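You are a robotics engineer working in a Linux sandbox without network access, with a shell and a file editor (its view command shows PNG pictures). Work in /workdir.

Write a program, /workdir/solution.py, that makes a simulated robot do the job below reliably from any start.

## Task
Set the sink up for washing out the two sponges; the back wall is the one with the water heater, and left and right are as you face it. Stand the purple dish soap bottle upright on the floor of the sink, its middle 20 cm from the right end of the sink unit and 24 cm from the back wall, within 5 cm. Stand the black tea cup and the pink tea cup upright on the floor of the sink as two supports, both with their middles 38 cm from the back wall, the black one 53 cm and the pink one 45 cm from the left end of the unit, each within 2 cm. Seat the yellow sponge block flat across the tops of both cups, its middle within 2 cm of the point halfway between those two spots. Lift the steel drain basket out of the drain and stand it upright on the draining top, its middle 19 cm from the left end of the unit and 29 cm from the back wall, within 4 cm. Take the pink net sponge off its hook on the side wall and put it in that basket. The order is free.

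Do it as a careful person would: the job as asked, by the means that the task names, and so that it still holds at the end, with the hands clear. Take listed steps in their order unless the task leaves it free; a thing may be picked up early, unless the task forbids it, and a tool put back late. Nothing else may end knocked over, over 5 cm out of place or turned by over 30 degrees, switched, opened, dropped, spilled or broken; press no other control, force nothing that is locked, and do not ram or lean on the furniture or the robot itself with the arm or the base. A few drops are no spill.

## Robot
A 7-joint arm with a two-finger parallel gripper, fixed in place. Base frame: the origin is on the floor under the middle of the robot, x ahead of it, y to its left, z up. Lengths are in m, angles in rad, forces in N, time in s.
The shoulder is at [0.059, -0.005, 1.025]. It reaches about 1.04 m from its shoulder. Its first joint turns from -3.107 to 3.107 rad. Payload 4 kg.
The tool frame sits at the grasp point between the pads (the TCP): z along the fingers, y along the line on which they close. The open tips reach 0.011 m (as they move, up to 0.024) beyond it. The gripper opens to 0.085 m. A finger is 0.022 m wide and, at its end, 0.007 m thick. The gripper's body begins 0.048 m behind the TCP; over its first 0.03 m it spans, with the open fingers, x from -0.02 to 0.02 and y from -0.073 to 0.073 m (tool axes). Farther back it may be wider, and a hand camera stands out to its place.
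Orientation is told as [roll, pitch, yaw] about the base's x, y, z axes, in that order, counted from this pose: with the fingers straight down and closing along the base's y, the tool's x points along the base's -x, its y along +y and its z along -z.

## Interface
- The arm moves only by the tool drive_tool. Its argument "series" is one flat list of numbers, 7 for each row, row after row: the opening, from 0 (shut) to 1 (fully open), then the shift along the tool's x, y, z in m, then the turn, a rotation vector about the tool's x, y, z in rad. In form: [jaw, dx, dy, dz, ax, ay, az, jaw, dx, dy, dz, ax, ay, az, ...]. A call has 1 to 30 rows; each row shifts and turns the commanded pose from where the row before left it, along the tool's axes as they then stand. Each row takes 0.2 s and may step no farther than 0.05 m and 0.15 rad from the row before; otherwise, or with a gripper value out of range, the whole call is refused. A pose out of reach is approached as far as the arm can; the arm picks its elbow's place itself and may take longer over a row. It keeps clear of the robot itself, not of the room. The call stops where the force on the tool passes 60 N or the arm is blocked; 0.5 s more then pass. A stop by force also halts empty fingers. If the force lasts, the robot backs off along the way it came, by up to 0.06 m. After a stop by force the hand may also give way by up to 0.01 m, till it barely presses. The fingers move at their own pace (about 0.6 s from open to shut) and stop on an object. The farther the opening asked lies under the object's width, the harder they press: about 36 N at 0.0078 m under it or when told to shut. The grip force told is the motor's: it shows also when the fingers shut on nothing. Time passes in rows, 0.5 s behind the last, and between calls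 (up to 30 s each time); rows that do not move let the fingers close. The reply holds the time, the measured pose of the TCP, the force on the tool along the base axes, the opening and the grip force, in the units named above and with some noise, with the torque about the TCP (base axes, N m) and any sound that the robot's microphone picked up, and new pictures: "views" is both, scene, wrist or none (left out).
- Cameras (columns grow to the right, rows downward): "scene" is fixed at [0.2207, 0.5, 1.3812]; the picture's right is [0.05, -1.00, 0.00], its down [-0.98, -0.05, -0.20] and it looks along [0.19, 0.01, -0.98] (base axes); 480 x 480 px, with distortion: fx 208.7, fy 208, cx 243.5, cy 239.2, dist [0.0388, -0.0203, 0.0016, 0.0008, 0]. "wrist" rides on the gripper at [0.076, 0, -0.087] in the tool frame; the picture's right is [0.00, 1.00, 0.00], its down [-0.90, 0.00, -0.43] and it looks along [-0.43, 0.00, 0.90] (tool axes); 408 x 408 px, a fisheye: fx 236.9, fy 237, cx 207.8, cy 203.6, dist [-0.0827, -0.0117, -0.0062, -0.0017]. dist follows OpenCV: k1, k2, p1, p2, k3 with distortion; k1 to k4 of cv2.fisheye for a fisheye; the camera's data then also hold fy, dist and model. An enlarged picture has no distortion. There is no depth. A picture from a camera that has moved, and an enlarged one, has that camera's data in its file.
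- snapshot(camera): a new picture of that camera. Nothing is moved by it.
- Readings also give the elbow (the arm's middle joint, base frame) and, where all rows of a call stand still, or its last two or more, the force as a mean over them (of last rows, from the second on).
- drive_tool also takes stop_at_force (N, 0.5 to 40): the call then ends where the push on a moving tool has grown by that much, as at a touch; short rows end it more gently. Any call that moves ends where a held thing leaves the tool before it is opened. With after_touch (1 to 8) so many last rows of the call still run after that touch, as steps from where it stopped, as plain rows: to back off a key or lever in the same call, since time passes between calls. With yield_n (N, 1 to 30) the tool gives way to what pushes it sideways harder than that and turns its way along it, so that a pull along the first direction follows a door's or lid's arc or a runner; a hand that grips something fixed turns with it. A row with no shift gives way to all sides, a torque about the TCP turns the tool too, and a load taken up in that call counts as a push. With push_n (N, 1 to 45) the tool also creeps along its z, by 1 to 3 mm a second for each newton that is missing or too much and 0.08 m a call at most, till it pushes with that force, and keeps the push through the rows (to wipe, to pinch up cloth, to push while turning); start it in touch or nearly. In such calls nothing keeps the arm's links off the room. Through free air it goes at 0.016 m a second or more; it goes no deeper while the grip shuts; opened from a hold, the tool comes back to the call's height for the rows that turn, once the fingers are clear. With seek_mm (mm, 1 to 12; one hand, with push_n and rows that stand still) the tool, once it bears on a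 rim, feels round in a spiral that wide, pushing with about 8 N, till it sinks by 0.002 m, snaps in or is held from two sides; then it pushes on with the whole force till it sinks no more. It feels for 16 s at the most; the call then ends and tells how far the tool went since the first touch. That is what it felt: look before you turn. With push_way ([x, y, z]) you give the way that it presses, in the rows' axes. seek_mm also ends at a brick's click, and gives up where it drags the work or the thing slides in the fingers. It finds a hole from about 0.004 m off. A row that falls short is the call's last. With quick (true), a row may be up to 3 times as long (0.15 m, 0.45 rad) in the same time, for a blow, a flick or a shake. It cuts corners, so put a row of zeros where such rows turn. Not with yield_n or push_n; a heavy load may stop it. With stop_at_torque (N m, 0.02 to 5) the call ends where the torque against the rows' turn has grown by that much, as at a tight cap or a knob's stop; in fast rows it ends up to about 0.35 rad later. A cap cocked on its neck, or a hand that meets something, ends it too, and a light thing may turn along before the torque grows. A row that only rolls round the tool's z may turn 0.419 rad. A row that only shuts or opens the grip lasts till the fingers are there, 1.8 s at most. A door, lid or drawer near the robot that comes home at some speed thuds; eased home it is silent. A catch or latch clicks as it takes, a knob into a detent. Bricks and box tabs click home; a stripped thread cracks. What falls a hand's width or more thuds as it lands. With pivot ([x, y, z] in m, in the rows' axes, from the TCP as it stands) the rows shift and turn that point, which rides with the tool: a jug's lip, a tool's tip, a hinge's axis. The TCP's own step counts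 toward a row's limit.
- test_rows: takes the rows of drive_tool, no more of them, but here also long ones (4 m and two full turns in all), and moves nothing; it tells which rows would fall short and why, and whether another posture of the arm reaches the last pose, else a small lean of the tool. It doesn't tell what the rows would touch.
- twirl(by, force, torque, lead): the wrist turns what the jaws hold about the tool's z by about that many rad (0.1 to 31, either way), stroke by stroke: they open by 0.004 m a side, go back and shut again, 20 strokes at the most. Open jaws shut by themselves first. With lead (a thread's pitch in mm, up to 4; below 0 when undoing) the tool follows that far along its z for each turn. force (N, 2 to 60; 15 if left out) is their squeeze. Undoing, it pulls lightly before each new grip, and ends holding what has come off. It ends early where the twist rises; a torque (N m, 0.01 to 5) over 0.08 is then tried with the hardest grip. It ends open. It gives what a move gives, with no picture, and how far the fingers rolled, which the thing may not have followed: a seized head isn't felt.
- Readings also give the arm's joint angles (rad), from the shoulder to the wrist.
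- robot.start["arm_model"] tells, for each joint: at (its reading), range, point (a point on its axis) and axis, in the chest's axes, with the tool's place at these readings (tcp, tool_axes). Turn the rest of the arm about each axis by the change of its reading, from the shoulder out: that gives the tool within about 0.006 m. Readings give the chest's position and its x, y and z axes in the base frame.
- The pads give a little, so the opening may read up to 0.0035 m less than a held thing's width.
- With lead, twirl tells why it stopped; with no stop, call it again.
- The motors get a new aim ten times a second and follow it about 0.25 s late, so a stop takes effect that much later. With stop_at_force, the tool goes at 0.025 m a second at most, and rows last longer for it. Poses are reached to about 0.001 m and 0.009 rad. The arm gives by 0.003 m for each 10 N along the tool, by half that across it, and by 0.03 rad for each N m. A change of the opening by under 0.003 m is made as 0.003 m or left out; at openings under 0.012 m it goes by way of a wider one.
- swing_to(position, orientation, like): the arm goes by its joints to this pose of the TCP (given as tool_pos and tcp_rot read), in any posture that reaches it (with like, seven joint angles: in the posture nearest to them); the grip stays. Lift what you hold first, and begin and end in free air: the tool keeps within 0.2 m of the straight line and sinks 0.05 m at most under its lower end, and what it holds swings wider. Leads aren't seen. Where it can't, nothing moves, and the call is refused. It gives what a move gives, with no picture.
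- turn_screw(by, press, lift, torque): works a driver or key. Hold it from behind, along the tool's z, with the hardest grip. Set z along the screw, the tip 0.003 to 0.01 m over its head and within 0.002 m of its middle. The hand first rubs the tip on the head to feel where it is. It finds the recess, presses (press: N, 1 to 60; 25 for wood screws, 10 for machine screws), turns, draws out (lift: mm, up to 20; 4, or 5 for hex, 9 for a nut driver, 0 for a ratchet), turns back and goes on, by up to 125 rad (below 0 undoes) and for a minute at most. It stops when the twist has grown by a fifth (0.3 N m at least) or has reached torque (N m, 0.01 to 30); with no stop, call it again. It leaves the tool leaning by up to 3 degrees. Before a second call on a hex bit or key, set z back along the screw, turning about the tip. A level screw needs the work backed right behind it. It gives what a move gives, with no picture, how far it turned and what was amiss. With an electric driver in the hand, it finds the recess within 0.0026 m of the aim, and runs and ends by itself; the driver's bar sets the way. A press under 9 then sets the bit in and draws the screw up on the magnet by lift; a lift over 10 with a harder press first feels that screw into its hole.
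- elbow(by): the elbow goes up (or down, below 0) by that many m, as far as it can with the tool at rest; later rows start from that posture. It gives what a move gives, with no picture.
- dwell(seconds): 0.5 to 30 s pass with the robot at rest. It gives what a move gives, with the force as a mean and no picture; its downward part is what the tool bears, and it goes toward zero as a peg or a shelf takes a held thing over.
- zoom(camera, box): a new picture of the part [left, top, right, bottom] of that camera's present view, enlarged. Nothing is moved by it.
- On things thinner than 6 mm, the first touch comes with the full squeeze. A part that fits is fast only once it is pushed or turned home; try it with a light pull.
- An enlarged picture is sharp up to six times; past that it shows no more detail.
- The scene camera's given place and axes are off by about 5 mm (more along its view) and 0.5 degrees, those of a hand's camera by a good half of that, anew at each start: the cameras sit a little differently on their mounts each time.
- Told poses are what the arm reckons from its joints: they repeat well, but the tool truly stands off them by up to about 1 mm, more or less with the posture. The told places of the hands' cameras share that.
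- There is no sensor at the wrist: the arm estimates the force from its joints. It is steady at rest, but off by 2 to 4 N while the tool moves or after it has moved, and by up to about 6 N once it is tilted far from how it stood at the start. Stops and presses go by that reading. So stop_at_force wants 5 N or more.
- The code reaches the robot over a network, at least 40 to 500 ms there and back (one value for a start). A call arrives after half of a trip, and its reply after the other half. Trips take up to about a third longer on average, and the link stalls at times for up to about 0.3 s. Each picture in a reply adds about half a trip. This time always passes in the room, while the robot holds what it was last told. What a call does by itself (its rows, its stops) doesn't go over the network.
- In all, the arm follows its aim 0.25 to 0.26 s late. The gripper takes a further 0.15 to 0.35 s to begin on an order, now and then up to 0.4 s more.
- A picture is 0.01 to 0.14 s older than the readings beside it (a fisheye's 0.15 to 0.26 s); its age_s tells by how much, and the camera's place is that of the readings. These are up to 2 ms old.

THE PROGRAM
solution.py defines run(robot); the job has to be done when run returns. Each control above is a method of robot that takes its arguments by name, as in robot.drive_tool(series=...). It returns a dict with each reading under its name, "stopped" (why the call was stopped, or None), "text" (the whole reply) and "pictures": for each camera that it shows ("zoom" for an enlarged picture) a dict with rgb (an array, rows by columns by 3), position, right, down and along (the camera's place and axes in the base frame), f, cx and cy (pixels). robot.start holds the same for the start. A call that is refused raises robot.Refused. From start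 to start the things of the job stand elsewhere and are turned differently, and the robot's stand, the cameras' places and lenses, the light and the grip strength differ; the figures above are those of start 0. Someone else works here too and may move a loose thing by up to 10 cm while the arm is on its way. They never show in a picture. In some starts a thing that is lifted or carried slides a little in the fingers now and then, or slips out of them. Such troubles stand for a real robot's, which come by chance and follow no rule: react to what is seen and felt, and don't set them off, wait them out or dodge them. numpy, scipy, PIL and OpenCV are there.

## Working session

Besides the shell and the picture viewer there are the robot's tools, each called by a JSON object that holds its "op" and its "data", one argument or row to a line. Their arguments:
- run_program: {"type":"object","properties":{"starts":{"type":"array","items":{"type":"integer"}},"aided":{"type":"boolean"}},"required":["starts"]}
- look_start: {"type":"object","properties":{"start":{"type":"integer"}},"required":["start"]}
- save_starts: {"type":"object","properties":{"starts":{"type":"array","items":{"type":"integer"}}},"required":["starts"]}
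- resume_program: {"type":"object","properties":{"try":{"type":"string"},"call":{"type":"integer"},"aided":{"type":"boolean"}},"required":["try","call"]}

Start 0 reads:
time_s: 0.0
tool_pos: [0.5236, 0.1473, 0.9895]
tcp_rot: [0.0, 0.0, 0.0]
wrist_force: [0.0, 0.0, 0.0]
ft_torque: [0.0, 0.0, 0.0]
finger_gap: 0.0852
grasp_force: 0.0
joint angles: [-0.176, 0.6, -0.829, 1.415, 0.445, 1.319, 2.464]
elbow: [0.2891, -0.048, 1.3751]
chest position: [0.0, 0.0, 1.0248]
chest axes: [[1.0, 0.0004, 0.0], [-0.0004, 1.0, 0.0], [0.0, 0.0, 1.0]]
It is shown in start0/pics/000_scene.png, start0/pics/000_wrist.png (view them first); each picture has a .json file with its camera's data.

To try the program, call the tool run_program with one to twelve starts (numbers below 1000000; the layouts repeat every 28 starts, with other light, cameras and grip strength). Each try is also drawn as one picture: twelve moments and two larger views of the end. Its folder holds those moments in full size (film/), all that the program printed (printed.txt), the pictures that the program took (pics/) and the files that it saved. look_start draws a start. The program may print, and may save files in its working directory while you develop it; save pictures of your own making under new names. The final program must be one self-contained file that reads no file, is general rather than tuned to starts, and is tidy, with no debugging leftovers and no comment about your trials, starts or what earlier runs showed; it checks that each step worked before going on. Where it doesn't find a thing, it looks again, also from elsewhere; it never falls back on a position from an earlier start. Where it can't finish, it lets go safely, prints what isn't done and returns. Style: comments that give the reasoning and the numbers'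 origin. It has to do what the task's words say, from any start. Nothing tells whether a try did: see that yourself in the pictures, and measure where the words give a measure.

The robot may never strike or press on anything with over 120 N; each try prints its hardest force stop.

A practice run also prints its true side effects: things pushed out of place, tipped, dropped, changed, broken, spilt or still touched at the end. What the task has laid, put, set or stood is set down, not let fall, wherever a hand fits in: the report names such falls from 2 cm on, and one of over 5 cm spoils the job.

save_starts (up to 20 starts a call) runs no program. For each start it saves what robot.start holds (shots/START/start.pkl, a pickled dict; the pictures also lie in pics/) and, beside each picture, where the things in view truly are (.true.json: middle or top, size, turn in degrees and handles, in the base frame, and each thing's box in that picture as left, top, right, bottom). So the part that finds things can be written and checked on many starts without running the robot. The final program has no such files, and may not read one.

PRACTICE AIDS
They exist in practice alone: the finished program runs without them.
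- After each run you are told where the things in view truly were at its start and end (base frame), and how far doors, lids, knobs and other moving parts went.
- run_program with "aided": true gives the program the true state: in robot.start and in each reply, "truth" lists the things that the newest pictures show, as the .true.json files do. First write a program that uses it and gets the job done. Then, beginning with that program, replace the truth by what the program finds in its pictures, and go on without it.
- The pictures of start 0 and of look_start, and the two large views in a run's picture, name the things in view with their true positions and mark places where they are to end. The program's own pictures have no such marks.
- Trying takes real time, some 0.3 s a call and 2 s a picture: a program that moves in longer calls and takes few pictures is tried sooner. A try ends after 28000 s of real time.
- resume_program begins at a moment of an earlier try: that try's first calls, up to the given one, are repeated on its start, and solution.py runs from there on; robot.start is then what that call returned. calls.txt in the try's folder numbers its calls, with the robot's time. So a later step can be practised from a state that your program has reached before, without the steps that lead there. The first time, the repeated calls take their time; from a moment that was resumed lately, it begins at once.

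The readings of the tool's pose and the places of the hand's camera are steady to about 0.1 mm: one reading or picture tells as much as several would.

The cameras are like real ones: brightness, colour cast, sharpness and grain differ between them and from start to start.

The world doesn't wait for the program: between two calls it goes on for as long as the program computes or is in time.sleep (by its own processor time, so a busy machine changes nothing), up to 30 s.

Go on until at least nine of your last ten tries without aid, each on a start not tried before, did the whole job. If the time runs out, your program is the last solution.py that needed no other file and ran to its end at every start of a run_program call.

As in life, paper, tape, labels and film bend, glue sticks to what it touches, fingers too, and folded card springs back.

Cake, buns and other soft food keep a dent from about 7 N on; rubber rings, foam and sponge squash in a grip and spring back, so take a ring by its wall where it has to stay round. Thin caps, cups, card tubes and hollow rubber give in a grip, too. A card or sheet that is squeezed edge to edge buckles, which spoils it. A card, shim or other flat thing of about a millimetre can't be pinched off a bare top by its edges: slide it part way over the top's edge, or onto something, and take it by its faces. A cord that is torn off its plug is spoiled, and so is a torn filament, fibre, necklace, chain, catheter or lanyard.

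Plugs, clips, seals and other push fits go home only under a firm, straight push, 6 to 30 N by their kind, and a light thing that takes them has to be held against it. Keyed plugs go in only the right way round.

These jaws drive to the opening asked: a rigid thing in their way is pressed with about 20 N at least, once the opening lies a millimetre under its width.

```bash
cd /workdir; ls -laR . | head -50; cat start0/pics/*.json; nproc; free -g; python3 -c "import cv2, scipy, numpy; print(cv2.__version__, scipy.__version__, numpy.__version__)"; pip list 2>/dev/null
```

```text
.:
total 16
drwxr-xr-x  4 agent agent 4096 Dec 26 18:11 .
drwxr-xr-x 22 root  root  4096 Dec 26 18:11 ..
drwxr-xr-x  2 agent agent 4096 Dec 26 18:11 pics
drwxr-xr-x  3 agent agent 4096 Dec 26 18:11 start0

./pics:
total 8
drwxr-xr-x 2 agent agent 4096 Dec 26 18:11 .
drwxr-xr-x 4 agent agent 4096 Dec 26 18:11 ..

./start0:
total 12
drwxr-xr-x 3 agent agent 4096 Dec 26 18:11 .
drwxr-xr-x 4 agent agent 4096 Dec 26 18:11 ..
drwxr-xr-x 2 agent agent 4096 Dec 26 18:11 pics

./start0/pics:
total 620
drwxr-xr-x 2 agent agent   4096 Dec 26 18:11 .
drwxr-xr-x 3 agent agent   4096 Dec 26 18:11 ..
-rw-r--r-- 1 agent agent    272 Jan  1  1970 000_scene.json
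-rw-r--r-- 1 agent agent 387772 Jan  1  1970 000_scene.png
-rw-r--r-- 1 agent agent    275 Jan  1  1970 000_wrist.json
-rw-r--r-- 1 agent agent 226044 Jan  1  1970 000_wrist.png
{"position": [0.2207, 0.5, 1.3812], "right": [0.0539, -0.9985, 0.0], "down": [-0.9794, -0.0529, -0.195], "along": [0.1948, 0.0105, -0.9808], "f": 208.7, "cx": 243.5, "cy": 239.2, "fy": 208.0, "dist": [0.0388, -0.0203, 0.0016, 0.0008, 0], "model": "radial", "age_s": 0.101}{"position": [0.4473, 0.1473, 1.0775], "right": [0.0012, 1.0, 0.0003], "down": [0.9028, -0.0013, 0.4301], "along": [0.4301, -0.0002, -0.9028], "f": 236.9, "cx": 207.8, "cy": 203.6, "fy": 237.0, "dist": [-0.0827, -0.0117, -0.0062, -0.0017], "model": "fisheye", "age_s": 0.179}2
               total        used        free      shared  buff/cache   available
Mem:               3           0           3           0           0           3
Swap:              0           0           0
4.12.0 1.16.1 2.3.5
```

View /workdir/start0/pics/000_scene.png

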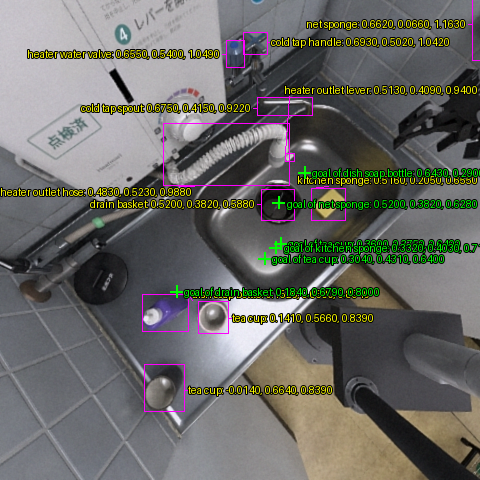

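View /workdir/start0/pics/000_wrist.png

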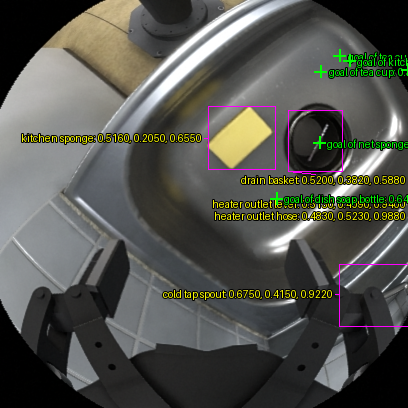

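{"op": "save_starts", "data": {
  "starts": [0,1,2,3,4,5,6,7,8,9,10,11,12,13]
}}

```text
shots/0: start.pkl, pics/000_scene.true.json, pics/000_wrist.true.json
shots/1: start.pkl, pics/000_scene.true.json, pics/000_wrist.true.json
shots/2: start.pkl, pics/000_scene.true.json, pics/000_wrist.true.json
shots/3: start.pkl, pics/000_scene.true.json, pics/000_wrist.true.json
shots/4: start.pkl, pics/000_scene.true.json, pics/000_wrist.true.json
shots/5: start.pkl, pics/000_scene.true.json, pics/000_wrist.true.json
shots/6: start.pkl, pics/000_scene.true.json, pics/000_wrist.true.json
shots/7: start.pkl, pics/000_scene.true.json, pics/000_wrist.true.json
shots/8: start.pkl, pics/000_scene.true.json, pics/000_wrist.true.json
shots/9: start.pkl, pics/000_scene.true.json, pics/000_wrist.true.json
shots/10: start.pkl, pics/000_scene.true.json, pics/000_wrist.true.json
shots/11: start.pkl, pics/000_scene.true.json, pics/000_wrist.true.json
shots/12: start.pkl, pics/000_scene.true.json, pics/000_wrist.true.json
shots/13: start.pkl, pics/000_scene.true.json, pics/000_wrist.true.json
```

{"op": "look_start", "data": {
  "start": 1
}}

```text
time_s: 0.0
tool_pos: [0.3851, 0.3723, 1.0075]
tcp_rot: [0.0, 0.0, 0.0]
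wrist_force: [0.0, 0.0, 0.0]
ft_torque: [0.0, 0.0, 0.0]
finger_gap: 0.0852
grasp_force: 0.1
joint angles: [0.836, 0.471, -0.023, 1.367, 0.01, 1.304, 2.283]
elbow: [0.1919, 0.138, 1.3999]
chest position: [0.0001, -0.0001, 1.0248]
chest axes: [[1.0, 0.0004, 0.0], [-0.0004, 1.0, 0.0], [0.0, 0.0, 1.0]]
pictures: runs/002_start1/pics/000_scene.png, runs/002_start1/pics/000_wrist.png
```

{"op": "save_starts", "data": {
  "starts": [14,15,16,17,18,19,20,21,22,23,24,25,26,27]
}}

```text
shots/14: start.pkl, pics/000_scene.true.json, pics/000_wrist.true.json
shots/15: start.pkl, pics/000_scene.true.json, pics/000_wrist.true.json
shots/16: start.pkl, pics/000_scene.true.json, pics/000_wrist.true.json
shots/17: start.pkl, pics/000_scene.true.json, pics/000_wrist.true.json
shots/18: start.pkl, pics/000_scene.true.json, pics/000_wrist.true.json
shots/19: start.pkl, pics/000_scene.true.json, pics/000_wrist.true.json
shots/20: start.pkl, pics/000_scene.true.json, pics/000_wrist.true.json
shots/21: start.pkl, pics/000_scene.true.json, pics/000_wrist.true.json
shots/22: start.pkl, pics/000_scene.true.json, pics/000_wrist.true.json
shots/23: start.pkl, pics/000_scene.true.json, pics/000_wrist.true.json
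shots/24: start.pkl, pics/000_scene.true.json, pics/000_wrist.true.json
shots/25: start.pkl, pics/000_scene.true.json, pics/000_wrist.true.json
shots/26: start.pkl, pics/000_scene.true.json, pics/000_wrist.true.json
shots/27: start.pkl, pics/000_scene.true.json, pics/000_wrist.true.json
```

```bash
cd /workdir; ls -R shots/0 runs; cat shots/0/pics/*.true.json; python3 -c "
import pickle
s=pickle.load(open('shots/0/start.pkl','rb'))
for k,v in s.items():
    if k=='pictures':
        for c,p in v.items():
            print(c,{a:(b if a!='rgb' else b.shape) for a,b in p.items()})
    else: print(k,repr(v))
"
```

```text
runs:
002_start1

runs/002_start1:
pics

runs/002_start1/pics:
000_scene.json
000_scene.png
000_wrist.json
000_wrist.png

shots/0:
pics
start.pkl

shots/0/pics:
000_scene.json
000_scene.png
000_scene.true.json
000_wrist.json
000_wrist.png
000_wrist.true.json
{"time_s": 0.0, "things": [{"name": "dish soap bottle", "centre": [0.152, 0.668, 0.894], "size": [0.058, 0.04, 0.189], "yaw": 136.0, "tilt": 0, "foot_top_z": [0.8, 0.989], "box": [142, 294, 188, 331]}, {"name": "sink bowl", "top": [0.485, 0.35, 0.64], "size": [0.48, 0.3], "yaw": -45.0}, {"name": "tea cup", "centre": [-0.014, 0.664, 0.839], "size": [0.066, 0.063, 0.078], "yaw": -88.0, "tilt": 0, "foot_top_z": [0.8, 0.878], "box": [144, 364, 184, 411]}, {"name": "tea cup", "centre": [0.141, 0.566, 0.839], "size": [0.066, 0.063, 0.078], "yaw": -45.0, "tilt": 0, "foot_top_z": [0.8, 0.878], "box": [198, 301, 228, 333]}, {"name": "kitchen sponge", "centre": [0.516, 0.205, 0.655], "corners": [[0.573, 0.191, 0.653], [0.502, 0.262, 0.657], [0.459, 0.219, 0.657], [0.53, 0.148, 0.657]], "top_z": 0.67, "box": [311, 188, 345, 220]}, {"name": "drain basket", "centre": [0.52, 0.382, 0.588], "size": [0.122, 0.116, 0.077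], "yaw": -25.0, "tilt": 0, "foot_top_z": [0.549, 0.626], "box": [261, 189, 294, 220]}, {"name": "draining top", "top": [0.127, 0.651, 0.8], "size": [0.28, 0.32], "yaw": -45.0}, {"name": "net sponge", "centre": [0.662, 0.066, 1.163], "size": [0.047, 0.069, 0.146], "yaw": -40.0, "tilt": 1, "foot_top_z": [1.09, 1.237], "box": [472, -14, 532, 60]}, {"name": "heater outlet lever", "centre": [0.513, 0.409, 0.94], "handles": [[0.512, 0.407, 0.94]], "moves": "turns", "axis": [0.0, 0.0, -1.0], "pivot": [0.525, 0.434, 0.94], "now": 0.0, "shut_open": [0.0, 70.0], "box": [285, 153, 294, 161]}, {"name": "cold tap spout", "centre": [0.675, 0.415, 0.922], "handles": [[0.676, 0.408, 0.925]], "moves": "turns", "axis": [0.0, 0.0, -1.0], "pivot": [0.669, 0.48, 0.95], "now": 0.0, "shut_open": [0.0, 100.0], "box": [257, 97, 312, 115]}, {"name": "heater outlet hose", "centre": [0.483, 0.523, 0.988], "handles": [[0.523, 0.436, 0.945]], "moves": "turns", "axis": [0.0, 0.0, -1.0], "pivot": [0.473, 0.679, 0.975], "now": 0.0, "shut_open": [0.0, 40.0], "box": [163, 123, 289, 185]}, {"name": "cold tap handle", "centre": [0.693, 0.502, 1.042], "handles": [[0.693, 0.502, 1.042]], "moves": "turns", "axis": [0.0, 0.0, 1.0], "pivot": [0.693, 0.502, 1.03], "now": 0.0, "shut_open": [0.0, 150.0], "box": [243, 32, 267, 54]}, {"name": "heater water valve", "centre": [0.655, 0.54, 1.049], "handles": [[0.655, 0.54, 1.05]], "moves": "turns", "axis": [0.0, 0.0, 1.0], "pivot": [0.655, 0.54, 1.034], "now": 180.0, "shut_open": [0.0, 180.0], "box": [226, 40, 244, 67]}]}{"time_s": 0.0, "things": [{"name": "dish soap bottle", "centre": [0.152, 0.668, 0.894], "size": [0.058, 0.04, 0.189], "yaw": 136.0, "tilt": 0, "foot_top_z": [0.8, 0.989]}, {"name": "sink bowl", "top": [0.485, 0.35, 0.64], "size": [0.48, 0.3], "yaw":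 -45.0}, {"name": "tea cup", "centre": [-0.014, 0.664, 0.839], "size": [0.066, 0.063, 0.078], "yaw": -88.0, "tilt": 0, "foot_top_z": [0.8, 0.878]}, {"name": "tea cup", "centre": [0.141, 0.566, 0.839], "size": [0.066, 0.063, 0.078], "yaw": -45.0, "tilt": 0, "foot_top_z": [0.8, 0.878]}, {"name": "kitchen sponge", "centre": [0.516, 0.205, 0.655], "corners": [[0.573, 0.191, 0.653], [0.502, 0.262, 0.657], [0.459, 0.219, 0.657], [0.53, 0.148, 0.657]], "top_z": 0.67, "box": [208, 106, 275, 169]}, {"name": "drain basket", "centre": [0.52, 0.382, 0.588], "size": [0.122, 0.116, 0.077], "yaw": -25.0, "tilt": 0, "foot_top_z": [0.549, 0.626], "box": [288, 110, 342, 171]}, {"name": "draining top", "top": [0.127, 0.651, 0.8], "size": [0.28, 0.32], "yaw": -45.0}, {"name": "net sponge", "centre": [0.662, 0.066, 1.163], "size": [0.047, 0.069, 0.146], "yaw": -40.0, "tilt": 1, "foot_top_z": [1.09, 1.237]}, {"name": "heater outlet lever", "centre": [0.513, 0.409, 0.94], "handles": [[0.512, 0.407, 0.94]], "moves": "turns", "axis": [0.0, 0.0, -1.0], "pivot": [0.525, 0.434, 0.94], "now": 0.0, "shut_open": [0.0, 70.0], "box": [424, 196, 432, 213]}, {"name": "cold tap spout", "centre": [0.675, 0.415, 0.922], "handles": [[0.676, 0.408, 0.925]], "moves": "turns", "axis": [0.0, 0.0, -1.0], "pivot": [0.669, 0.48, 0.95], "now": 0.0, "shut_open": [0.0, 100.0], "box": [339, 264, 418, 326]}, {"name": "heater outlet hose", "centre": [0.483, 0.523, 0.988], "handles": [[0.523, 0.436, 0.945]], "moves": "turns", "axis": [0.0, 0.0, -1.0], "pivot": [0.473, 0.679, 0.975], "now": 0.0, "shut_open": [0.0, 40.0], "box": [409, 186, 438, 246]}, {"name": "cold tap handle", "centre": [0.693, 0.502, 1.042], "handles": [[0.693, 0.502, 1.042]], "moves": "turns", "axis": [0.0, 0.0, 1.0], "pivot": [0.693, 0.502, 1.03], "now":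 0.0, "shut_open": [0.0, 150.0]}, {"name": "heater water valve", "centre": [0.655, 0.54, 1.049], "handles": [[0.655, 0.54, 1.05]], "moves": "turns", "axis": [0.0, 0.0, 1.0], "pivot": [0.655, 0.54, 1.034], "now": 180.0, "shut_open": [0.0, 180.0]}]}stopped None
text 'time_s: 0.0\ntool_pos: [0.5236, 0.1473, 0.9895]\ntcp_rot: [0.0, 0.0, 0.0]\nwrist_force: [0.0, 0.0, 0.0]\nft_torque: [0.0, 0.0, 0.0]\nfinger_gap: 0.0852\ngrasp_force: 0.0\njoint angles: [-0.176, 0.6, -0.829, 1.415, 0.445, 1.319, 2.464]\nelbow: [0.2891, -0.048, 1.3751]\nchest position: [0.0, 0.0, 1.0248]\nchest axes: [[1.0, 0.0004, 0.0], [-0.0004, 1.0, 0.0], [0.0, 0.0, 1.0]]'
time_s 0.0
tool_pos [0.5236, 0.1473, 0.9895]
tcp_rot [0.0, 0.0, 0.0]
wrist_force [0.0, 0.0, 0.0]
ft_torque [0.0, 0.0, 0.0]
finger_gap 0.0852
grasp_force 0.0
joint angles [-0.176, 0.6, -0.829, 1.415, 0.445, 1.319, 2.464]
elbow [0.2891, -0.048, 1.3751]
chest position [0.0, 0.0, 1.0248]
chest axes [[1.0, 0.0004, 0.0], [-0.0004, 1.0, 0.0], [0.0, 0.0, 1.0]]
scene {'position': array([0.2207, 0.5   , 1.3812]), 'right': array([ 0.0539, -0.9985,  0.    ]), 'down': array([-0.9794, -0.0529, -0.195 ]), 'along': array([ 0.1948,  0.0105, -0.9808]), 'f': 208.7, 'cx': 243.5, 'cy': 239.2, 'fy': 208.0, 'dist': array([ 0.0388, -0.0203,  0.0016,  0.0008,  0.    ]), 'model': 'radial', 'age_s': 0.101, 'rgb': (480, 480, 3)}
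wrist {'position': array([0.4473, 0.1473, 1.0775]), 'right': array([1.2e-03, 1.0e+00, 3.0e-04]), 'down': array([ 0.9028, -0.0013,  0.4301]), 'along': array([ 4.301e-01, -2.000e-04, -9.028e-01]), 'f': 236.9, 'cx': 207.8, 'cy': 203.6, 'fy': 237.0, 'dist': array([-0.0827, -0.0117, -0.0062, -0.0017]), 'model': 'fisheye', 'age_s': 0.179, 'rgb': (408, 408, 3)}
arm_model {'at': [-0.1761, 0.60074, -0.82903, 1.41476, 0.44558, 1.31877, 2.4651], 'range': [[-3.05433, 3.05433], [-2.19911, 2.19911], [-3.05433, 3.05433], [0.03491, 2.53073], [-3.05433, 3.05433], [-2.04204, 2.04204], [-3.05433, 3.05433]], 'point': [[0.06, 0.0, -0.1284], [0.0591, -0.0053, 0.0], [0.175, -0.0324, 0.1735], [0.289, -0.0483, 0.3497], [0.4436, 0.0828, 0.3005], [0.5235, 0.147, 0.2741], [0.5236, 0.1471, 0.1067]], 'axis': [[0.0, 0.0, 1.0], [0.1751, 0.9845, 0.0], [-0.5565, 0.099, -0.8249], [-0.4805, 0.7716, 0.4168], [-0.7561, -0.6053, 0.249], [-0.6251, 0.7805, -0.0008], [-0.0008, 0.0004, 1.0]], 'slides': [False, False, False, False, False, False, False], 'tcp': [0.5237, 0.1471, -0.0354], 'tool_axes': [[-1.0, 0.0011, -0.0008], [0.0011, 1.0, -0.0004], [0.0008, -0.0004, -1.0]]}
```

View /workdir/runs/002_start1/pics/000_scene.png

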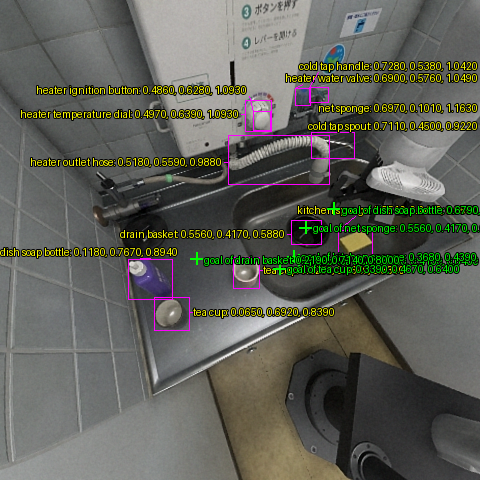

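```bash
cd /workdir; mkdir -p dev; cat > dev/tab.py <<'E'
import pickle,json,numpy as np
from PIL import Image,ImageDraw
np.set_printoptions(precision=3,suppress=True,linewidth=200)
for s in range(28):
    st=pickle.load(open(f'shots/{s}/start.pkl','rb'))
    T={}
    for c in('scene','wrist'):
        for t in json.load(open(f'shots/{s}/pics/000_{c}.true.json'))['things']:
            T.setdefault(t['name'],[])
            if not any(t.get('centre',t.get('top'))==u.get('centre',u.get('top')) for u in T[t['name']]): T[t['name']].append(t)
    b=T['sink bowl'][0]; o=np.array(b['top']); a=np.radians(b['yaw'])
    R=np.array([[np.cos(a),-np.sin(a),0],[np.sin(a),np.cos(a),0],[0,0,1]])
    L=lambda p:(R.T@(np.array(p)-[o[0],o[1],0]))
    p=st['pictures']['scene']
    print(s,'bowl',o,b['yaw'],'robot',L([0,0,0]),'cam',L(p['position']),R.T@p['along'],p['f'],p['rgb'].shape,'tool',L(st['tool_pos']),st['tcp_rot'], st['pictures']['wrist']['f'])
    for n in T:
        for t in T[n]:
            if n in('sink bowl',):continue
            if s>1 and ('heater' in n or 'tap' in n or 'draining' in n): continue
            print('    ',n,L(t.get('centre',t.get('top'))),t.get('size'),(t['yaw']-b['yaw']) if 'yaw' in t else [L(c) for c in t.get('corners',[])][:2],t.get('tilt'))
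for c,n in(('scene',480),('wrist',408)):
  for k in range(0,28,12):
    M=Image.new('RGB',(4*n,3*n))
    for i,s in enumerate(range(k,min(28,k+12))):
        im=Image.fromarray(pickle.load(open(f'shots/{s}/start.pkl','rb'))['pictures'][c]['rgb']);ImageDraw.Draw(im).text((5,5),str(s),fill='red')
        M.paste(im,(i%4*n,i//4*n))
    M.save(f'dev/m_{c}_{k}.png')
E
python3 dev/tab.py
```

```text
0 bowl [0.485 0.35  0.64 ] -45.0 robot [-0.095 -0.59   0.   ] cam [-0.293 -0.081  1.381] [ 0.13   0.145 -0.981] 208.7 (480, 480, 3) tool [ 0.171 -0.116  0.99 ] [0.0, 0.0, 0.0] 236.9
     dish soap bottle [-0.46  -0.011  0.894] [0.058, 0.04, 0.189] 181.0 0
     tea cup [-0.575 -0.131  0.839] [0.066, 0.063, 0.078] -43.0 0
     tea cup [-0.396 -0.091  0.839] [0.066, 0.063, 0.078] 0.0 0
     kitchen sponge [ 0.124 -0.081  0.655] None [array([ 0.175, -0.05 ,  0.653]), array([ 0.074, -0.05 ,  0.657])] None
     drain basket [0.002 0.047 0.588] [0.122, 0.116, 0.077] 20.0 0
     draining top [-0.466 -0.04   0.8  ] [0.28, 0.32] 0.0 None
     net sponge [ 0.326 -0.076  1.163] [0.047, 0.069, 0.146] 5.0 1
     heater outlet lever [-0.022  0.062  0.94 ] None [] None
     cold tap spout [0.088 0.18  0.922] None [] None
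     heater outlet hose [-0.124  0.121  0.988] None [] None
     cold tap handle [0.04  0.255 1.042] None [] None
     heater water valve [-0.014  0.255  1.049] None [] None
1 bowl [0.52  0.385 0.64 ] -45.0 robot [-0.095 -0.64   0.   ] cam [-0.413 -0.25   1.381] [ 0.189  0.415 -0.89 ] 209.0 (480, 480, 3) tool [-0.086 -0.104  1.008] [0.0, 0.0, 0.0] 236.9
     dish soap bottle [-0.554 -0.014  0.894] [0.058, 0.04, 0.189] 94.0 0
     tea cup [-0.539 -0.105  0.839] [0.066, 0.063, 0.078] 97.0 0
     tea cup [-0.335 -0.082  0.839] [0.066, 0.063, 0.078] 157.0 0
     kitchen sponge [ 0.124 -0.08   0.655] None [array([ 0.175, -0.049,  0.653]), array([ 0.074, -0.049,  0.657])] None
     drain basket [0.003 0.048 0.588] [0.122, 0.116, 0.077] 20.0 0
     draining top [-0.466 -0.04   0.8  ] [0.28, 0.32] 0.0 None
     net sponge [ 0.326 -0.076  1.163] [0.047, 0.069, 0.146] 5.0 1
     heater outlet lever [-0.021  0.062  0.94 ] None [] None
     heater outlet hose [-0.124  0.122  0.988] None [] None
     heater ignition button [-0.196  0.148  1.093] None [] None
     heater temperature dial [-0.196  0.163  1.093] None [] None
     heater capacity slider [-0.229  0.192  1.018] None [] None
     cold tap spout [0.089 0.181 0.922] None [] None
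     heater water valve [-0.015  0.255  1.049] None [] None
     cold tap handle [0.039 0.255 1.042] None [] None
2 bowl [0.485 0.279 0.64 ] -45.0 robot [-0.146 -0.54   0.   ] cam [-0.462 -0.151  1.381] [ 0.394  0.113 -0.912] 208.7 (480, 480, 3) tool [ 0.032 -0.13   0.997] [-0.003, -0.002, -0.002] 236.9
     dish soap bottle [-0.506  0.013  0.894] [0.058, 0.04, 0.189] 9.0 0
     tea cup [-0.526 -0.11   0.839] [0.066, 0.063, 0.078] 0.0 0
     tea cup [-0.421 -0.101  0.839] [0.066, 0.063, 0.078] 47.0 0
     kitchen sponge [ 0.124 -0.081  0.655] None [array([ 0.175, -0.05 ,  0.653]), array([ 0.074, -0.05 ,  0.657])] None
     drain basket [0.002 0.047 0.588] [0.122, 0.116, 0.077] 20.0 0
     net sponge [ 0.326 -0.076  1.163] [0.047, 0.069, 0.146] 5.0 1
3 bowl [0.556 0.349 0.64 ] -45.0 robot [-0.146 -0.64   0.   ] cam [-0.345 -0.13   1.381] [-0.038  0.26  -0.965] 208.7 (480, 480, 3) tool [-0.215 -0.185  1.042] [0.002, 0.0, 0.0] 236.9
     dish soap bottle [-0.579 -0.011  0.894] [0.058, 0.04, 0.189] 146.0 0
     tea cup [-0.576 -0.108  0.839] [0.066, 0.063, 0.078] 83.0 0
     tea cup [-0.383 -0.077  0.839] [0.066, 0.063, 0.078] 174.0 0
     kitchen sponge [ 0.124 -0.08   0.655] None [array([ 0.174, -0.049,  0.653]), array([ 0.074, -0.049,  0.657])] None
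     drain basket [0.001 0.048 0.588] [0.122, 0.116, 0.077] 20.0 0
4 bowl [0.52  0.314 0.64 ] -45.0 robot [-0.146 -0.59   0.   ] cam [-0.463 -0.2    1.382] [ 0.354  0.301 -0.885] 208.3 (480, 480, 3) tool [-0.139 -0.13   0.992] [0.0, 0.0, -0.005] 236.9
     dish soap bottle [-0.513 -0.023  0.894] [0.058, 0.04, 0.189] 9.0 0
     tea cup [-0.507 -0.103  0.839] [0.066, 0.063, 0.078] 162.0 0
     tea cup [-0.395 -0.09   0.839] [0.066, 0.063, 0.078] 0.0 0
     kitchen sponge [ 0.124 -0.08   0.655] None [array([ 0.175, -0.049,  0.653]), array([ 0.074, -0.049,  0.657])] None
     drain basket [0.003 0.048 0.588] [0.122, 0.116, 0.077] 20.0 0
     net sponge [ 0.327 -0.075  1.163] [0.047, 0.069, 0.146] 5.0 1
5 bowl [0.556 0.279 0.64 ] -45.0 robot [-0.196 -0.59   0.   ] cam [-0.393 -0.081  1.381] [ 0.325  0.172 -0.93 ] 208.7 (480, 480, 3) tool [-0.295 -0.141  1.085] [0.0, 0.0, 0.002] 236.9
     dish soap bottle [-0.532  0.031  0.894] [0.058, 0.04, 0.189] 134.0 0
     tea cup [-0.487 -0.121  0.839] [0.066, 0.063, 0.078] 161.0 0
     tea cup [-0.376 -0.085  0.839] [0.066, 0.063, 0.078] 171.0 0
     kitchen sponge [ 0.124 -0.08   0.655] None [array([ 0.175, -0.05 ,  0.653]), array([ 0.074, -0.049,  0.657])] None
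     drain basket [0.002 0.047 0.588] [0.122, 0.116, 0.077] 20.0 0
     net sponge [ 0.326 -0.076  1.163] [0.047, 0.069, 0.146] 5.0 1
     spare gas cock [-0.479  0.21   0.897] None [] None
6 bowl [0.52  0.314 0.64 ] -45.0 robot [-0.146 -0.59   0.   ] cam [-0.463 -0.2    1.381] [ 0.243  0.258 -0.935] 208.7 (480, 480, 3) tool [ 0.193 -0.278  1.032] [0.0, -0.002, -0.001] 236.9
     dish soap bottle [-0.6   -0.048  0.894] [0.058, 0.04, 0.189] 177.0 0
     tea cup [-0.571 -0.122  0.839] [0.066, 0.063, 0.078] 202.0 0
     tea cup [-0.395 -0.09   0.839] [0.066, 0.063, 0.078] 0.0 0
     kitchen sponge [ 0.124 -0.08   0.655] None [array([ 0.175, -0.049,  0.653]), array([ 0.074, -0.049,  0.657])] None
     drain basket [0.003 0.048 0.588] [0.122, 0.116, 0.077] 20.0 0
     net sponge [ 0.327 -0.075  1.163] [0.047, 0.069, 0.146] 5.0 1
7 bowl [0.485 0.35  0.64 ] -45.0 robot [-0.095 -0.59   0.   ] cam [-0.293 -0.081  1.381] [ 0.197  0.033 -0.98 ] 208.7 (480, 480, 3) tool [-0.302 -0.179  1.038] [0.002, -0.002, 0.0] 236.9
     dish soap bottle [-0.504 -0.018  0.894] [0.058, 0.04, 0.189] -37.0 0
     tea cup [-0.555 -0.112  0.839] [0.066, 0.063, 0.078] -56.0 0
     tea cup [-0.396 -0.091  0.839] [0.066, 0.063, 0.078] 0.0 0
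     kitchen sponge [ 0.124 -0.081  0.655] None [array([ 0.175, -0.05 ,  0.653]), array([ 0.074, -0.05 ,  0.657])] None
     drain basket [0.002 0.047 0.588] [0.122, 0.116, 0.077] 20.0 0
     net sponge [ 0.326 -0.076  1.163] [0.047, 0.069, 0.146] 5.0 1
     spare gas cock [-0.478  0.209  0.897] None [] None
8 bowl [0.52  0.243 0.64 ] -45.0 robot [-0.196 -0.54   0.   ] cam [-0.499  0.074  1.382] [ 0.386 -0.338 -0.858] 208.7 (480, 480, 3) tool [-0.371 -0.115  1.07 ] [0.0, 0.0, 0.0] 236.9
     dish soap bottle [-0.507 -0.016  0.894] [0.058, 0.04, 0.189] -31.0 0
     tea cup [-0.526 -0.11   0.839] [0.066, 0.063, 0.078] 0.0 0
     tea cup [-0.342 -0.102  0.839] [0.066, 0.063, 0.078] 111.0 0
     kitchen sponge [ 0.124 -0.08   0.655] None [array([ 0.175, -0.049,  0.653]), array([ 0.074, -0.049,  0.657])] None
     drain basket [0.002 0.049 0.588] [0.122, 0.116, 0.077] 20.0 0
     spare gas cock [-0.479  0.21   0.897] None [] None
     microfibre cloth [-0.481  0.133  1.404] None [array([-0.508,  0.209,  1.466]), array([-0.522,  0.204,  1.447])] None
     microfibre cloth [-0.48   0.132  1.408] None [array([-0.503,  0.214,  1.453]), array([-0.525,  0.207,  1.462])] None
     drain lid [-0.564  0.182  0.813] [0.138, 0.138, 0.026] 25.0 0
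9 bowl [0.556 0.35  0.64 ] -45.0 robot [-0.146 -0.641  0.   ] cam [-0.343 -0.131  1.381] [ 0.129  0.222 -0.966] 208.7 (480, 480, 3) tool [-0.326 -0.217  1.008] [0.0, 0.0, 0.002] 236.9
     dish soap bottle [-0.46   0.014  0.894] [0.058, 0.04, 0.189] -28.0 0
     tea cup [-0.578 -0.118  0.839] [0.066, 0.063, 0.078] 62.0 0
     tea cup [-0.396 -0.091  0.839] [0.066, 0.063, 0.078] 0.0 0
     kitchen sponge [ 0.124 -0.081  0.655] None [array([ 0.175, -0.05 ,  0.653]), array([ 0.074, -0.05 ,  0.657])] None
     drain basket [0.002 0.047 0.588] [0.122, 0.116, 0.077] 20.0 0
     net sponge [ 0.326 -0.076  1.163] [0.047, 0.069, 0.146] 5.0 1
10 bowl [0.485 0.279 0.64 ] -45.0 robot [-0.146 -0.54   0.   ] cam [-0.462 -0.15   1.382] [ 0.384  0.279 -0.88 ] 208.7 (480, 480, 3) tool [ 0.175 -0.21   1.083] [0.0, -0.002, -0.002] 236.9
     dish soap bottle [-0.524  0.037  0.894] [0.058, 0.04, 0.189] 8.0 0
     tea cup [-0.479 -0.1    0.839] [0.066, 0.063, 0.078] 178.0 0
     tea cup [-0.346 -0.086  0.839] [0.066, 0.063, 0.078] -7.0 0
     kitchen sponge [ 0.124 -0.08   0.655] None [array([ 0.175, -0.05 ,  0.653]), array([ 0.074, -0.049,  0.657])] None
     drain basket [0.002 0.047 0.588] [0.122, 0.116, 0.077] 20.0 0
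     net sponge [ 0.326 -0.076  1.163] [0.047, 0.069, 0.146] 5.0 1
11 bowl [0.591 0.314 0.64 ] -45.0 robot [-0.196 -0.64   0.   ] cam [-0.394 -0.13   1.381] [ 0.057  0.144 -0.988] 208.7 (480, 480, 3) tool [-0.105 -0.202  1.08 ] [0.0, 0.0, 0.0] 236.9
     dish soap bottle [-0.582 -0.021  0.894] [0.058, 0.04, 0.189] 55.0 0
     tea cup [-0.491 -0.108  0.839] [0.066, 0.063, 0.078] 91.0 0
     tea cup [-0.374 -0.076  0.839] [0.066, 0.063, 0.078] -129.0 0
     kitchen sponge [ 0.124 -0.08   0.655] None [array([ 0.174, -0.049,  0.653]), array([ 0.074, -0.049,  0.657])] None
     drain basket [0.001 0.048 0.588] [0.122, 0.116, 0.077] 20.0 0
12 bowl [0.52  0.314 0.64 ] -45.0 robot [-0.146 -0.59   0.   ] cam [-0.449  0.024  1.381] [ 0.281 -0.321 -0.905] 208.7 (480, 480, 3) tool [-0.227 -0.148  1.016] [0.0, 0.0, 0.0] 236.9
     dish soap bottle [-0.568  0.035  0.894] [0.058, 0.04, 0.189] 43.0 0
     tea cup [-0.595 -0.105  0.839] [0.066, 0.063, 0.078] -89.0 0
     tea cup [-0.357 -0.103  0.839] [0.066, 0.063, 0.078] -55.0 0
     kitchen sponge [ 0.124 -0.08   0.655] None [array([ 0.175, -0.049,  0.653]), array([ 0.074, -0.049,  0.657])] None
     drain basket [0.002 0.049 0.588] [0.122, 0.116, 0.077] 20.0 0
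     net sponge [ 0.325 -0.075  1.163] [0.047, 0.069, 0.146] 5.0 1
13 bowl [0.52  0.314 0.64 ] -45.0 robot [-0.146 -0.59   0.   ] cam [-0.448  0.025  1.381] [ 0.427 -0.133 -0.894] 208.7 (480, 480, 3) tool [ 0.11  -0.11   1.083] [0.0, -0.002, 0.0] 236.9
     dish soap bottle [-0.47  -0.047  0.894] [0.058, 0.04, 0.189] 72.0 0
     tea cup [-0.561 -0.092  0.839] [0.066, 0.063, 0.078] -116.0 0
     tea cup [-0.395 -0.09   0.839] [0.066, 0.063, 0.078] 0.0 0
     kitchen sponge [ 0.124 -0.08   0.655] None [array([ 0.175, -0.049,  0.653]), array([ 0.074, -0.049,  0.657])] None
     drain basket [0.002 0.049 0.588] [0.122, 0.116, 0.077] 20.0 0
     net sponge [ 0.325 -0.075  1.163] [0.047, 0.069, 0.146] 5.0 1
14 bowl [0.485 0.35  0.64 ] -45.0 robot [-0.095 -0.59   0.   ] cam [-0.399  0.023  1.382] [ 0.218 -0.486 -0.846] 208.7 (480, 480, 3) tool [-0.429 -0.273  0.984] [0.0, 0.0, 0.0] 236.9
     dish soap bottle [-0.532 -0.001  0.894] [0.058, 0.04, 0.189] -98.0 0
     tea cup [-0.536 -0.093  0.839] [0.066, 0.063, 0.078] 197.0 0
     tea cup [-0.396 -0.091  0.839] [0.066, 0.063, 0.078] 0.0 0
     kitchen sponge [ 0.124 -0.081  0.655] None [array([ 0.175, -0.05 ,  0.653]), array([ 0.074, -0.05 ,  0.657])] None
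     drain basket [0.002 0.047 0.588] [0.122, 0.116, 0.077] 20.0 0
     net sponge [ 0.326 -0.076  1.163] [0.047, 0.069, 0.146] 5.0 1
15 bowl [0.52  0.243 0.64 ] -45.0 robot [-0.196 -0.54   0.   ] cam [-0.392 -0.031  1.381] [ 0.399 -0.201 -0.895] 208.7 (480, 480, 3) tool [-0.02  -0.026  1.055] [0.0, 0.0, 0.0] 236.9
     dish soap bottle [-0.5   -0.015  0.894] [0.058, 0.04, 0.189] 161.0 0
     tea cup [-0.526 -0.11   0.839] [0.066, 0.063, 0.078] 0.0 0
     tea cup [-0.375 -0.074  0.839] [0.066, 0.063, 0.078] 143.0 0
     kitchen sponge [ 0.124 -0.08   0.655] None [array([ 0.175, -0.049,  0.653]), array([ 0.074, -0.049,  0.657])] None
     drain basket [0.002 0.049 0.588] [0.122, 0.116, 0.077] 20.0 0
     net sponge [ 0.326 -0.074  1.163] [0.047, 0.069, 0.146] 5.0 1
16 bowl [0.52  0.243 0.64 ] -45.0 robot [-0.196 -0.54   0.   ] cam [-0.499  0.074  1.382] [ 0.393 -0.338 -0.855] 208.7 (480, 480, 3) tool [-0.364 -0.111  1.002] [0.002, 0.0, 0.0] 236.9
     dish soap bottle [-0.518  0.011  0.894] [0.058, 0.04, 0.189] 37.0 0
     tea cup [-0.559 -0.129  0.839] [0.066, 0.063, 0.078] 161.0 0
     tea cup [-0.396 -0.089  0.839] [0.066, 0.063, 0.078] 0.0 0
     drain basket [0.002 0.049 0.588] [0.122, 0.116, 0.077] 20.0 0
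     spare gas cock [-0.479  0.21   0.897] None [] None
     drain lid [-0.564  0.182  0.813] [0.138, 0.138, 0.026] 25.0 0
17 bowl [0.52  0.314 0.64 ] -45.0 robot [-0.146 -0.59   0.   ] cam [-0.463 -0.2    1.381] [ 0.319  0.29  -0.902] 208.7 (480, 480, 3) tool [ 0.172 -0.257  1.029] [0.0, 0.0, 0.0] 236.9
     dish soap bottle [-0.498 -0.035  0.894] [0.058, 0.04, 0.189] 170.0 0
     tea cup [-0.526 -0.11   0.839] [0.066, 0.063, 0.078] 0.0 0
     tea cup [-0.354 -0.076  0.839] [0.066, 0.063, 0.078] -14.0 0
     kitchen sponge [ 0.124 -0.08   0.655] None [array([ 0.175, -0.049,  0.653]), array([ 0.074, -0.049,  0.657])] None
     drain basket [0.002 0.049 0.588] [0.122, 0.116, 0.077] 20.0 0
     net sponge [ 0.325 -0.075  1.163] [0.047, 0.069, 0.146] 5.0 1
18 bowl [0.52  0.314 0.64 ] -45.0 robot [-0.146 -0.59   0.   ] cam [-0.463 -0.2    1.381] [ 0.352  0.237 -0.906] 208.7 (480, 480, 3) tool [ 0.195 -0.283  1.052] [0.0, -0.002, 0.0] 236.9
     dish soap bottle [-0.522 -0.03   0.894] [0.058, 0.04, 0.189] 203.0 0
     tea cup [-0.583 -0.128  0.839] [0.066, 0.063, 0.078] 124.0 0
     tea cup [-0.352 -0.092  0.839] [0.066, 0.063, 0.078] 86.0 0
     kitchen sponge [ 0.124 -0.08   0.655] None [array([ 0.175, -0.049,  0.653]), array([ 0.074, -0.049,  0.657])] None
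     drain basket [0.002 0.049 0.588] [0.122, 0.116, 0.077] 20.0 0
     net sponge [ 0.325 -0.075  1.163] [0.047, 0.069, 0.146] 5.0 1
19 bowl [0.556 0.279 0.64 ] -45.0 robot [-0.196 -0.59   0.   ] cam [-0.499  0.025  1.381] [ 0.384  0.036 -0.923] 208.7 (480, 480, 3) tool [-0.163 -0.124  1.085] [0.0, -0.002, 0.0] 236.9
     dish soap bottle [-0.479 -0.018  0.894] [0.058, 0.04, 0.189] -113.0 0
     tea cup [-0.549 -0.122  0.839] [0.066, 0.063, 0.078] 161.0 0
     tea cup [-0.396 -0.091  0.839] [0.066, 0.063, 0.078] 0.0 0
     kitchen sponge [ 0.124 -0.081  0.655] None [array([ 0.175, -0.05 ,  0.653]), array([ 0.074, -0.05 ,  0.657])] None
     drain basket [0.002 0.047 0.588] [0.122, 0.116, 0.077] 20.0 0
     net sponge [ 0.326 -0.076  1.163] [0.047, 0.069, 0.146] 5.0 1
20 bowl [0.485 0.35  0.64 ] -45.0 robot [-0.095 -0.59   0.   ] cam [-0.399  0.024  1.381] [ 0.143 -0.317 -0.938] 208.7 (480, 480, 3) tool [ 0.226 -0.152  0.983] [0.0, 0.0, 0.0] 236.9
     dish soap bottle [-0.571  0.035  0.894] [0.058, 0.04, 0.189] 125.0 0
     tea cup [-0.584 -0.098  0.839] [0.066, 0.063, 0.078] -45.0 0
     tea cup [-0.419 -0.09   0.839] [0.066, 0.063, 0.078] 2.0 0
     kitchen sponge [ 0.124 -0.081  0.655] None [array([ 0.175, -0.05 ,  0.653]), array([ 0.074, -0.05 ,  0.657])] None
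     drain basket [0.002 0.047 0.588] [0.122, 0.116, 0.077] 20.0 0
21 bowl [0.52  0.314 0.64 ] -45.0 robot [-0.146 -0.59   0.   ] cam [-0.449  0.024  1.381] [ 0.227 -0.317 -0.921] 209.8 (480, 480, 3) tool [-0.327 -0.198  1.069] [0.0, 0.0, -0.002] 236.9
     dish soap bottle [-0.563 -0.001  0.894] [0.058, 0.04, 0.189] -114.0 0
     tea cup [-0.525 -0.11   0.839] [0.066, 0.063, 0.078] 0.0 0
     tea cup [-0.348 -0.078  0.839] [0.066, 0.063, 0.078] 50.0 0
     kitchen sponge [ 0.124 -0.08   0.655] None [array([ 0.175, -0.049,  0.653]), array([ 0.074, -0.049,  0.657])] None
     drain basket [0.003 0.048 0.588] [0.122, 0.116, 0.077] 20.0 0
     net sponge [ 0.327 -0.075  1.163] [0.047, 0.069, 0.146] 5.0 1
22 bowl [0.52  0.314 0.64 ] -45.0 robot [-0.146 -0.59   0.   ] cam [-0.344 -0.082  1.381] [ 0.041 -0.323 -0.945] 208.7 (480, 480, 3) tool [-0.388 -0.302  1.076] [0.0, 0.0, 0.005] 236.9
     dish soap bottle [-0.479 -0.003  0.894] [0.058, 0.04, 0.189] -55.0 0
     tea cup [-0.49  -0.121  0.839] [0.066, 0.063, 0.078] -126.0 0
     tea cup [-0.395 -0.09   0.839] [0.066, 0.063, 0.078] 0.0 0
     kitchen sponge [ 0.124 -0.08   0.655] None [array([ 0.175, -0.049,  0.653]), array([ 0.074, -0.049,  0.657])] None
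     drain basket [0.002 0.049 0.588] [0.122, 0.116, 0.077] 20.0 0
23 bowl [0.485 0.349 0.64 ] -45.0 robot [-0.096 -0.59   0.   ] cam [-0.399  0.024  1.382] [ 0.366 -0.33  -0.871] 208.7 (480, 480, 3) tool [-0.182 -0.138  0.996] [0.0, 0.0, 0.0] 236.9
     dish soap bottle [-0.493  0.033  0.894] [0.058, 0.04, 0.189] -120.0 0
     tea cup [-0.504 -0.094  0.839] [0.066, 0.063, 0.078] 162.0 0
     tea cup [-0.397 -0.09   0.839] [0.066, 0.063, 0.078] 0.0 0
     kitchen sponge [ 0.124 -0.08   0.655] None [array([ 0.174, -0.049,  0.653]), array([ 0.074, -0.049,  0.657])] None
     drain basket [0.001 0.048 0.588] [0.122, 0.116, 0.077] 20.0 0
     net sponge [ 0.325 -0.075  1.163] [0.047, 0.069, 0.146] 5.0 1
24 bowl [0.556 0.279 0.64 ] -45.0 robot [-0.196 -0.59   0.   ] cam [-0.498  0.024  1.382] [ 0.431 -0.206 -0.878] 208.7 (480, 480, 3) tool [ 0.135 -0.16   0.985] [0.0, 0.0, 0.001] 236.9
     dish soap bottle [-0.467 -0.028  0.894] [0.058, 0.04, 0.189] -42.0 0
     tea cup [-0.569 -0.129  0.839] [0.066, 0.063, 0.078] 172.0 0
     tea cup [-0.372 -0.109  0.839] [0.066, 0.063, 0.078] 191.0 0
     kitchen sponge [ 0.124 -0.08   0.655] None [array([ 0.175, -0.05 ,  0.653]), array([ 0.074, -0.049,  0.657])] None
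     drain basket [0.002 0.047 0.588] [0.122, 0.116, 0.077] 20.0 0
     net sponge [ 0.326 -0.076  1.163] [0.047, 0.069, 0.146] 5.0 1
25 bowl [0.556 0.35  0.64 ] -45.0 robot [-0.146 -0.641  0.   ] cam [-0.463 -0.251  1.382] [ 0.375  0.322 -0.869] 208.6 (480, 480, 3) tool [ 0.09  -0.275  1.092] [0.0, -0.002, -0.002] 236.9
     dish soap bottle [-0.461 -0.021  0.894] [0.058, 0.04, 0.189] 135.0 0
     tea cup [-0.526 -0.11   0.839] [0.066, 0.063, 0.078] 0.0 0
     tea cup [-0.353 -0.081  0.839] [0.066, 0.063, 0.078] 6.0 0
     kitchen sponge [ 0.124 -0.081  0.655] None [array([ 0.175, -0.05 ,  0.653]), array([ 0.074, -0.05 ,  0.657])] None
     drain basket [0.002 0.047 0.588] [0.122, 0.116, 0.077] 20.0 0
     net sponge [ 0.326 -0.076  1.163] [0.047, 0.069, 0.146] 5.0 1
26 bowl [0.485 0.279 0.64 ] -45.0 robot [-0.146 -0.54   0.   ] cam [-0.463 -0.151  1.381] [ 0.344  0.18  -0.922] 208.7 (480, 480, 3) tool [-0.04  -0.007  0.983] [0.002, -0.002, 0.0] 236.9
     dish soap bottle [-0.556 -0.01   0.894] [0.058, 0.04, 0.189] 38.0 0
     tea cup [-0.577 -0.119  0.839] [0.066, 0.063, 0.078] -100.0 0
     tea cup [-0.429 -0.089  0.839] [0.066, 0.063, 0.078] 76.0 0
     kitchen sponge [ 0.124 -0.08   0.655] None [array([ 0.175, -0.05 ,  0.653]), array([ 0.074, -0.049,  0.657])] None
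     drain basket [0.002 0.047 0.588] [0.122, 0.116, 0.077] 20.0 0
     net sponge [ 0.326 -0.076  1.163] [0.047, 0.069, 0.146] 5.0 1
27 bowl [0.485 0.35  0.64 ] -45.0 robot [-0.095 -0.59   0.   ] cam [-0.293 -0.081  1.381] [ 0.16  -0.037 -0.987] 208.7 (480, 480, 3) tool [-0.149 -0.175  1.029] [0.0, 0.0, 0.0] 236.9
     dish soap bottle [-0.551 -0.026  0.894] [0.058, 0.04, 0.189] -11.0 0
     tea cup [-0.575 -0.115  0.839] [0.066, 0.063, 0.078] 210.0 0
     tea cup [-0.404 -0.1    0.839] [0.066, 0.063, 0.078] -90.0 0
     kitchen sponge [ 0.124 -0.081  0.655] None [array([ 0.175, -0.05 ,  0.653]), array([ 0.074, -0.05 ,  0.657])] None
     drain basket [0.002 0.047 0.588] [0.122, 0.116, 0.077] 20.0 0
     net sponge [ 0.326 -0.076  1.163] [0.047, 0.069, 0.146] 5.0 1
```

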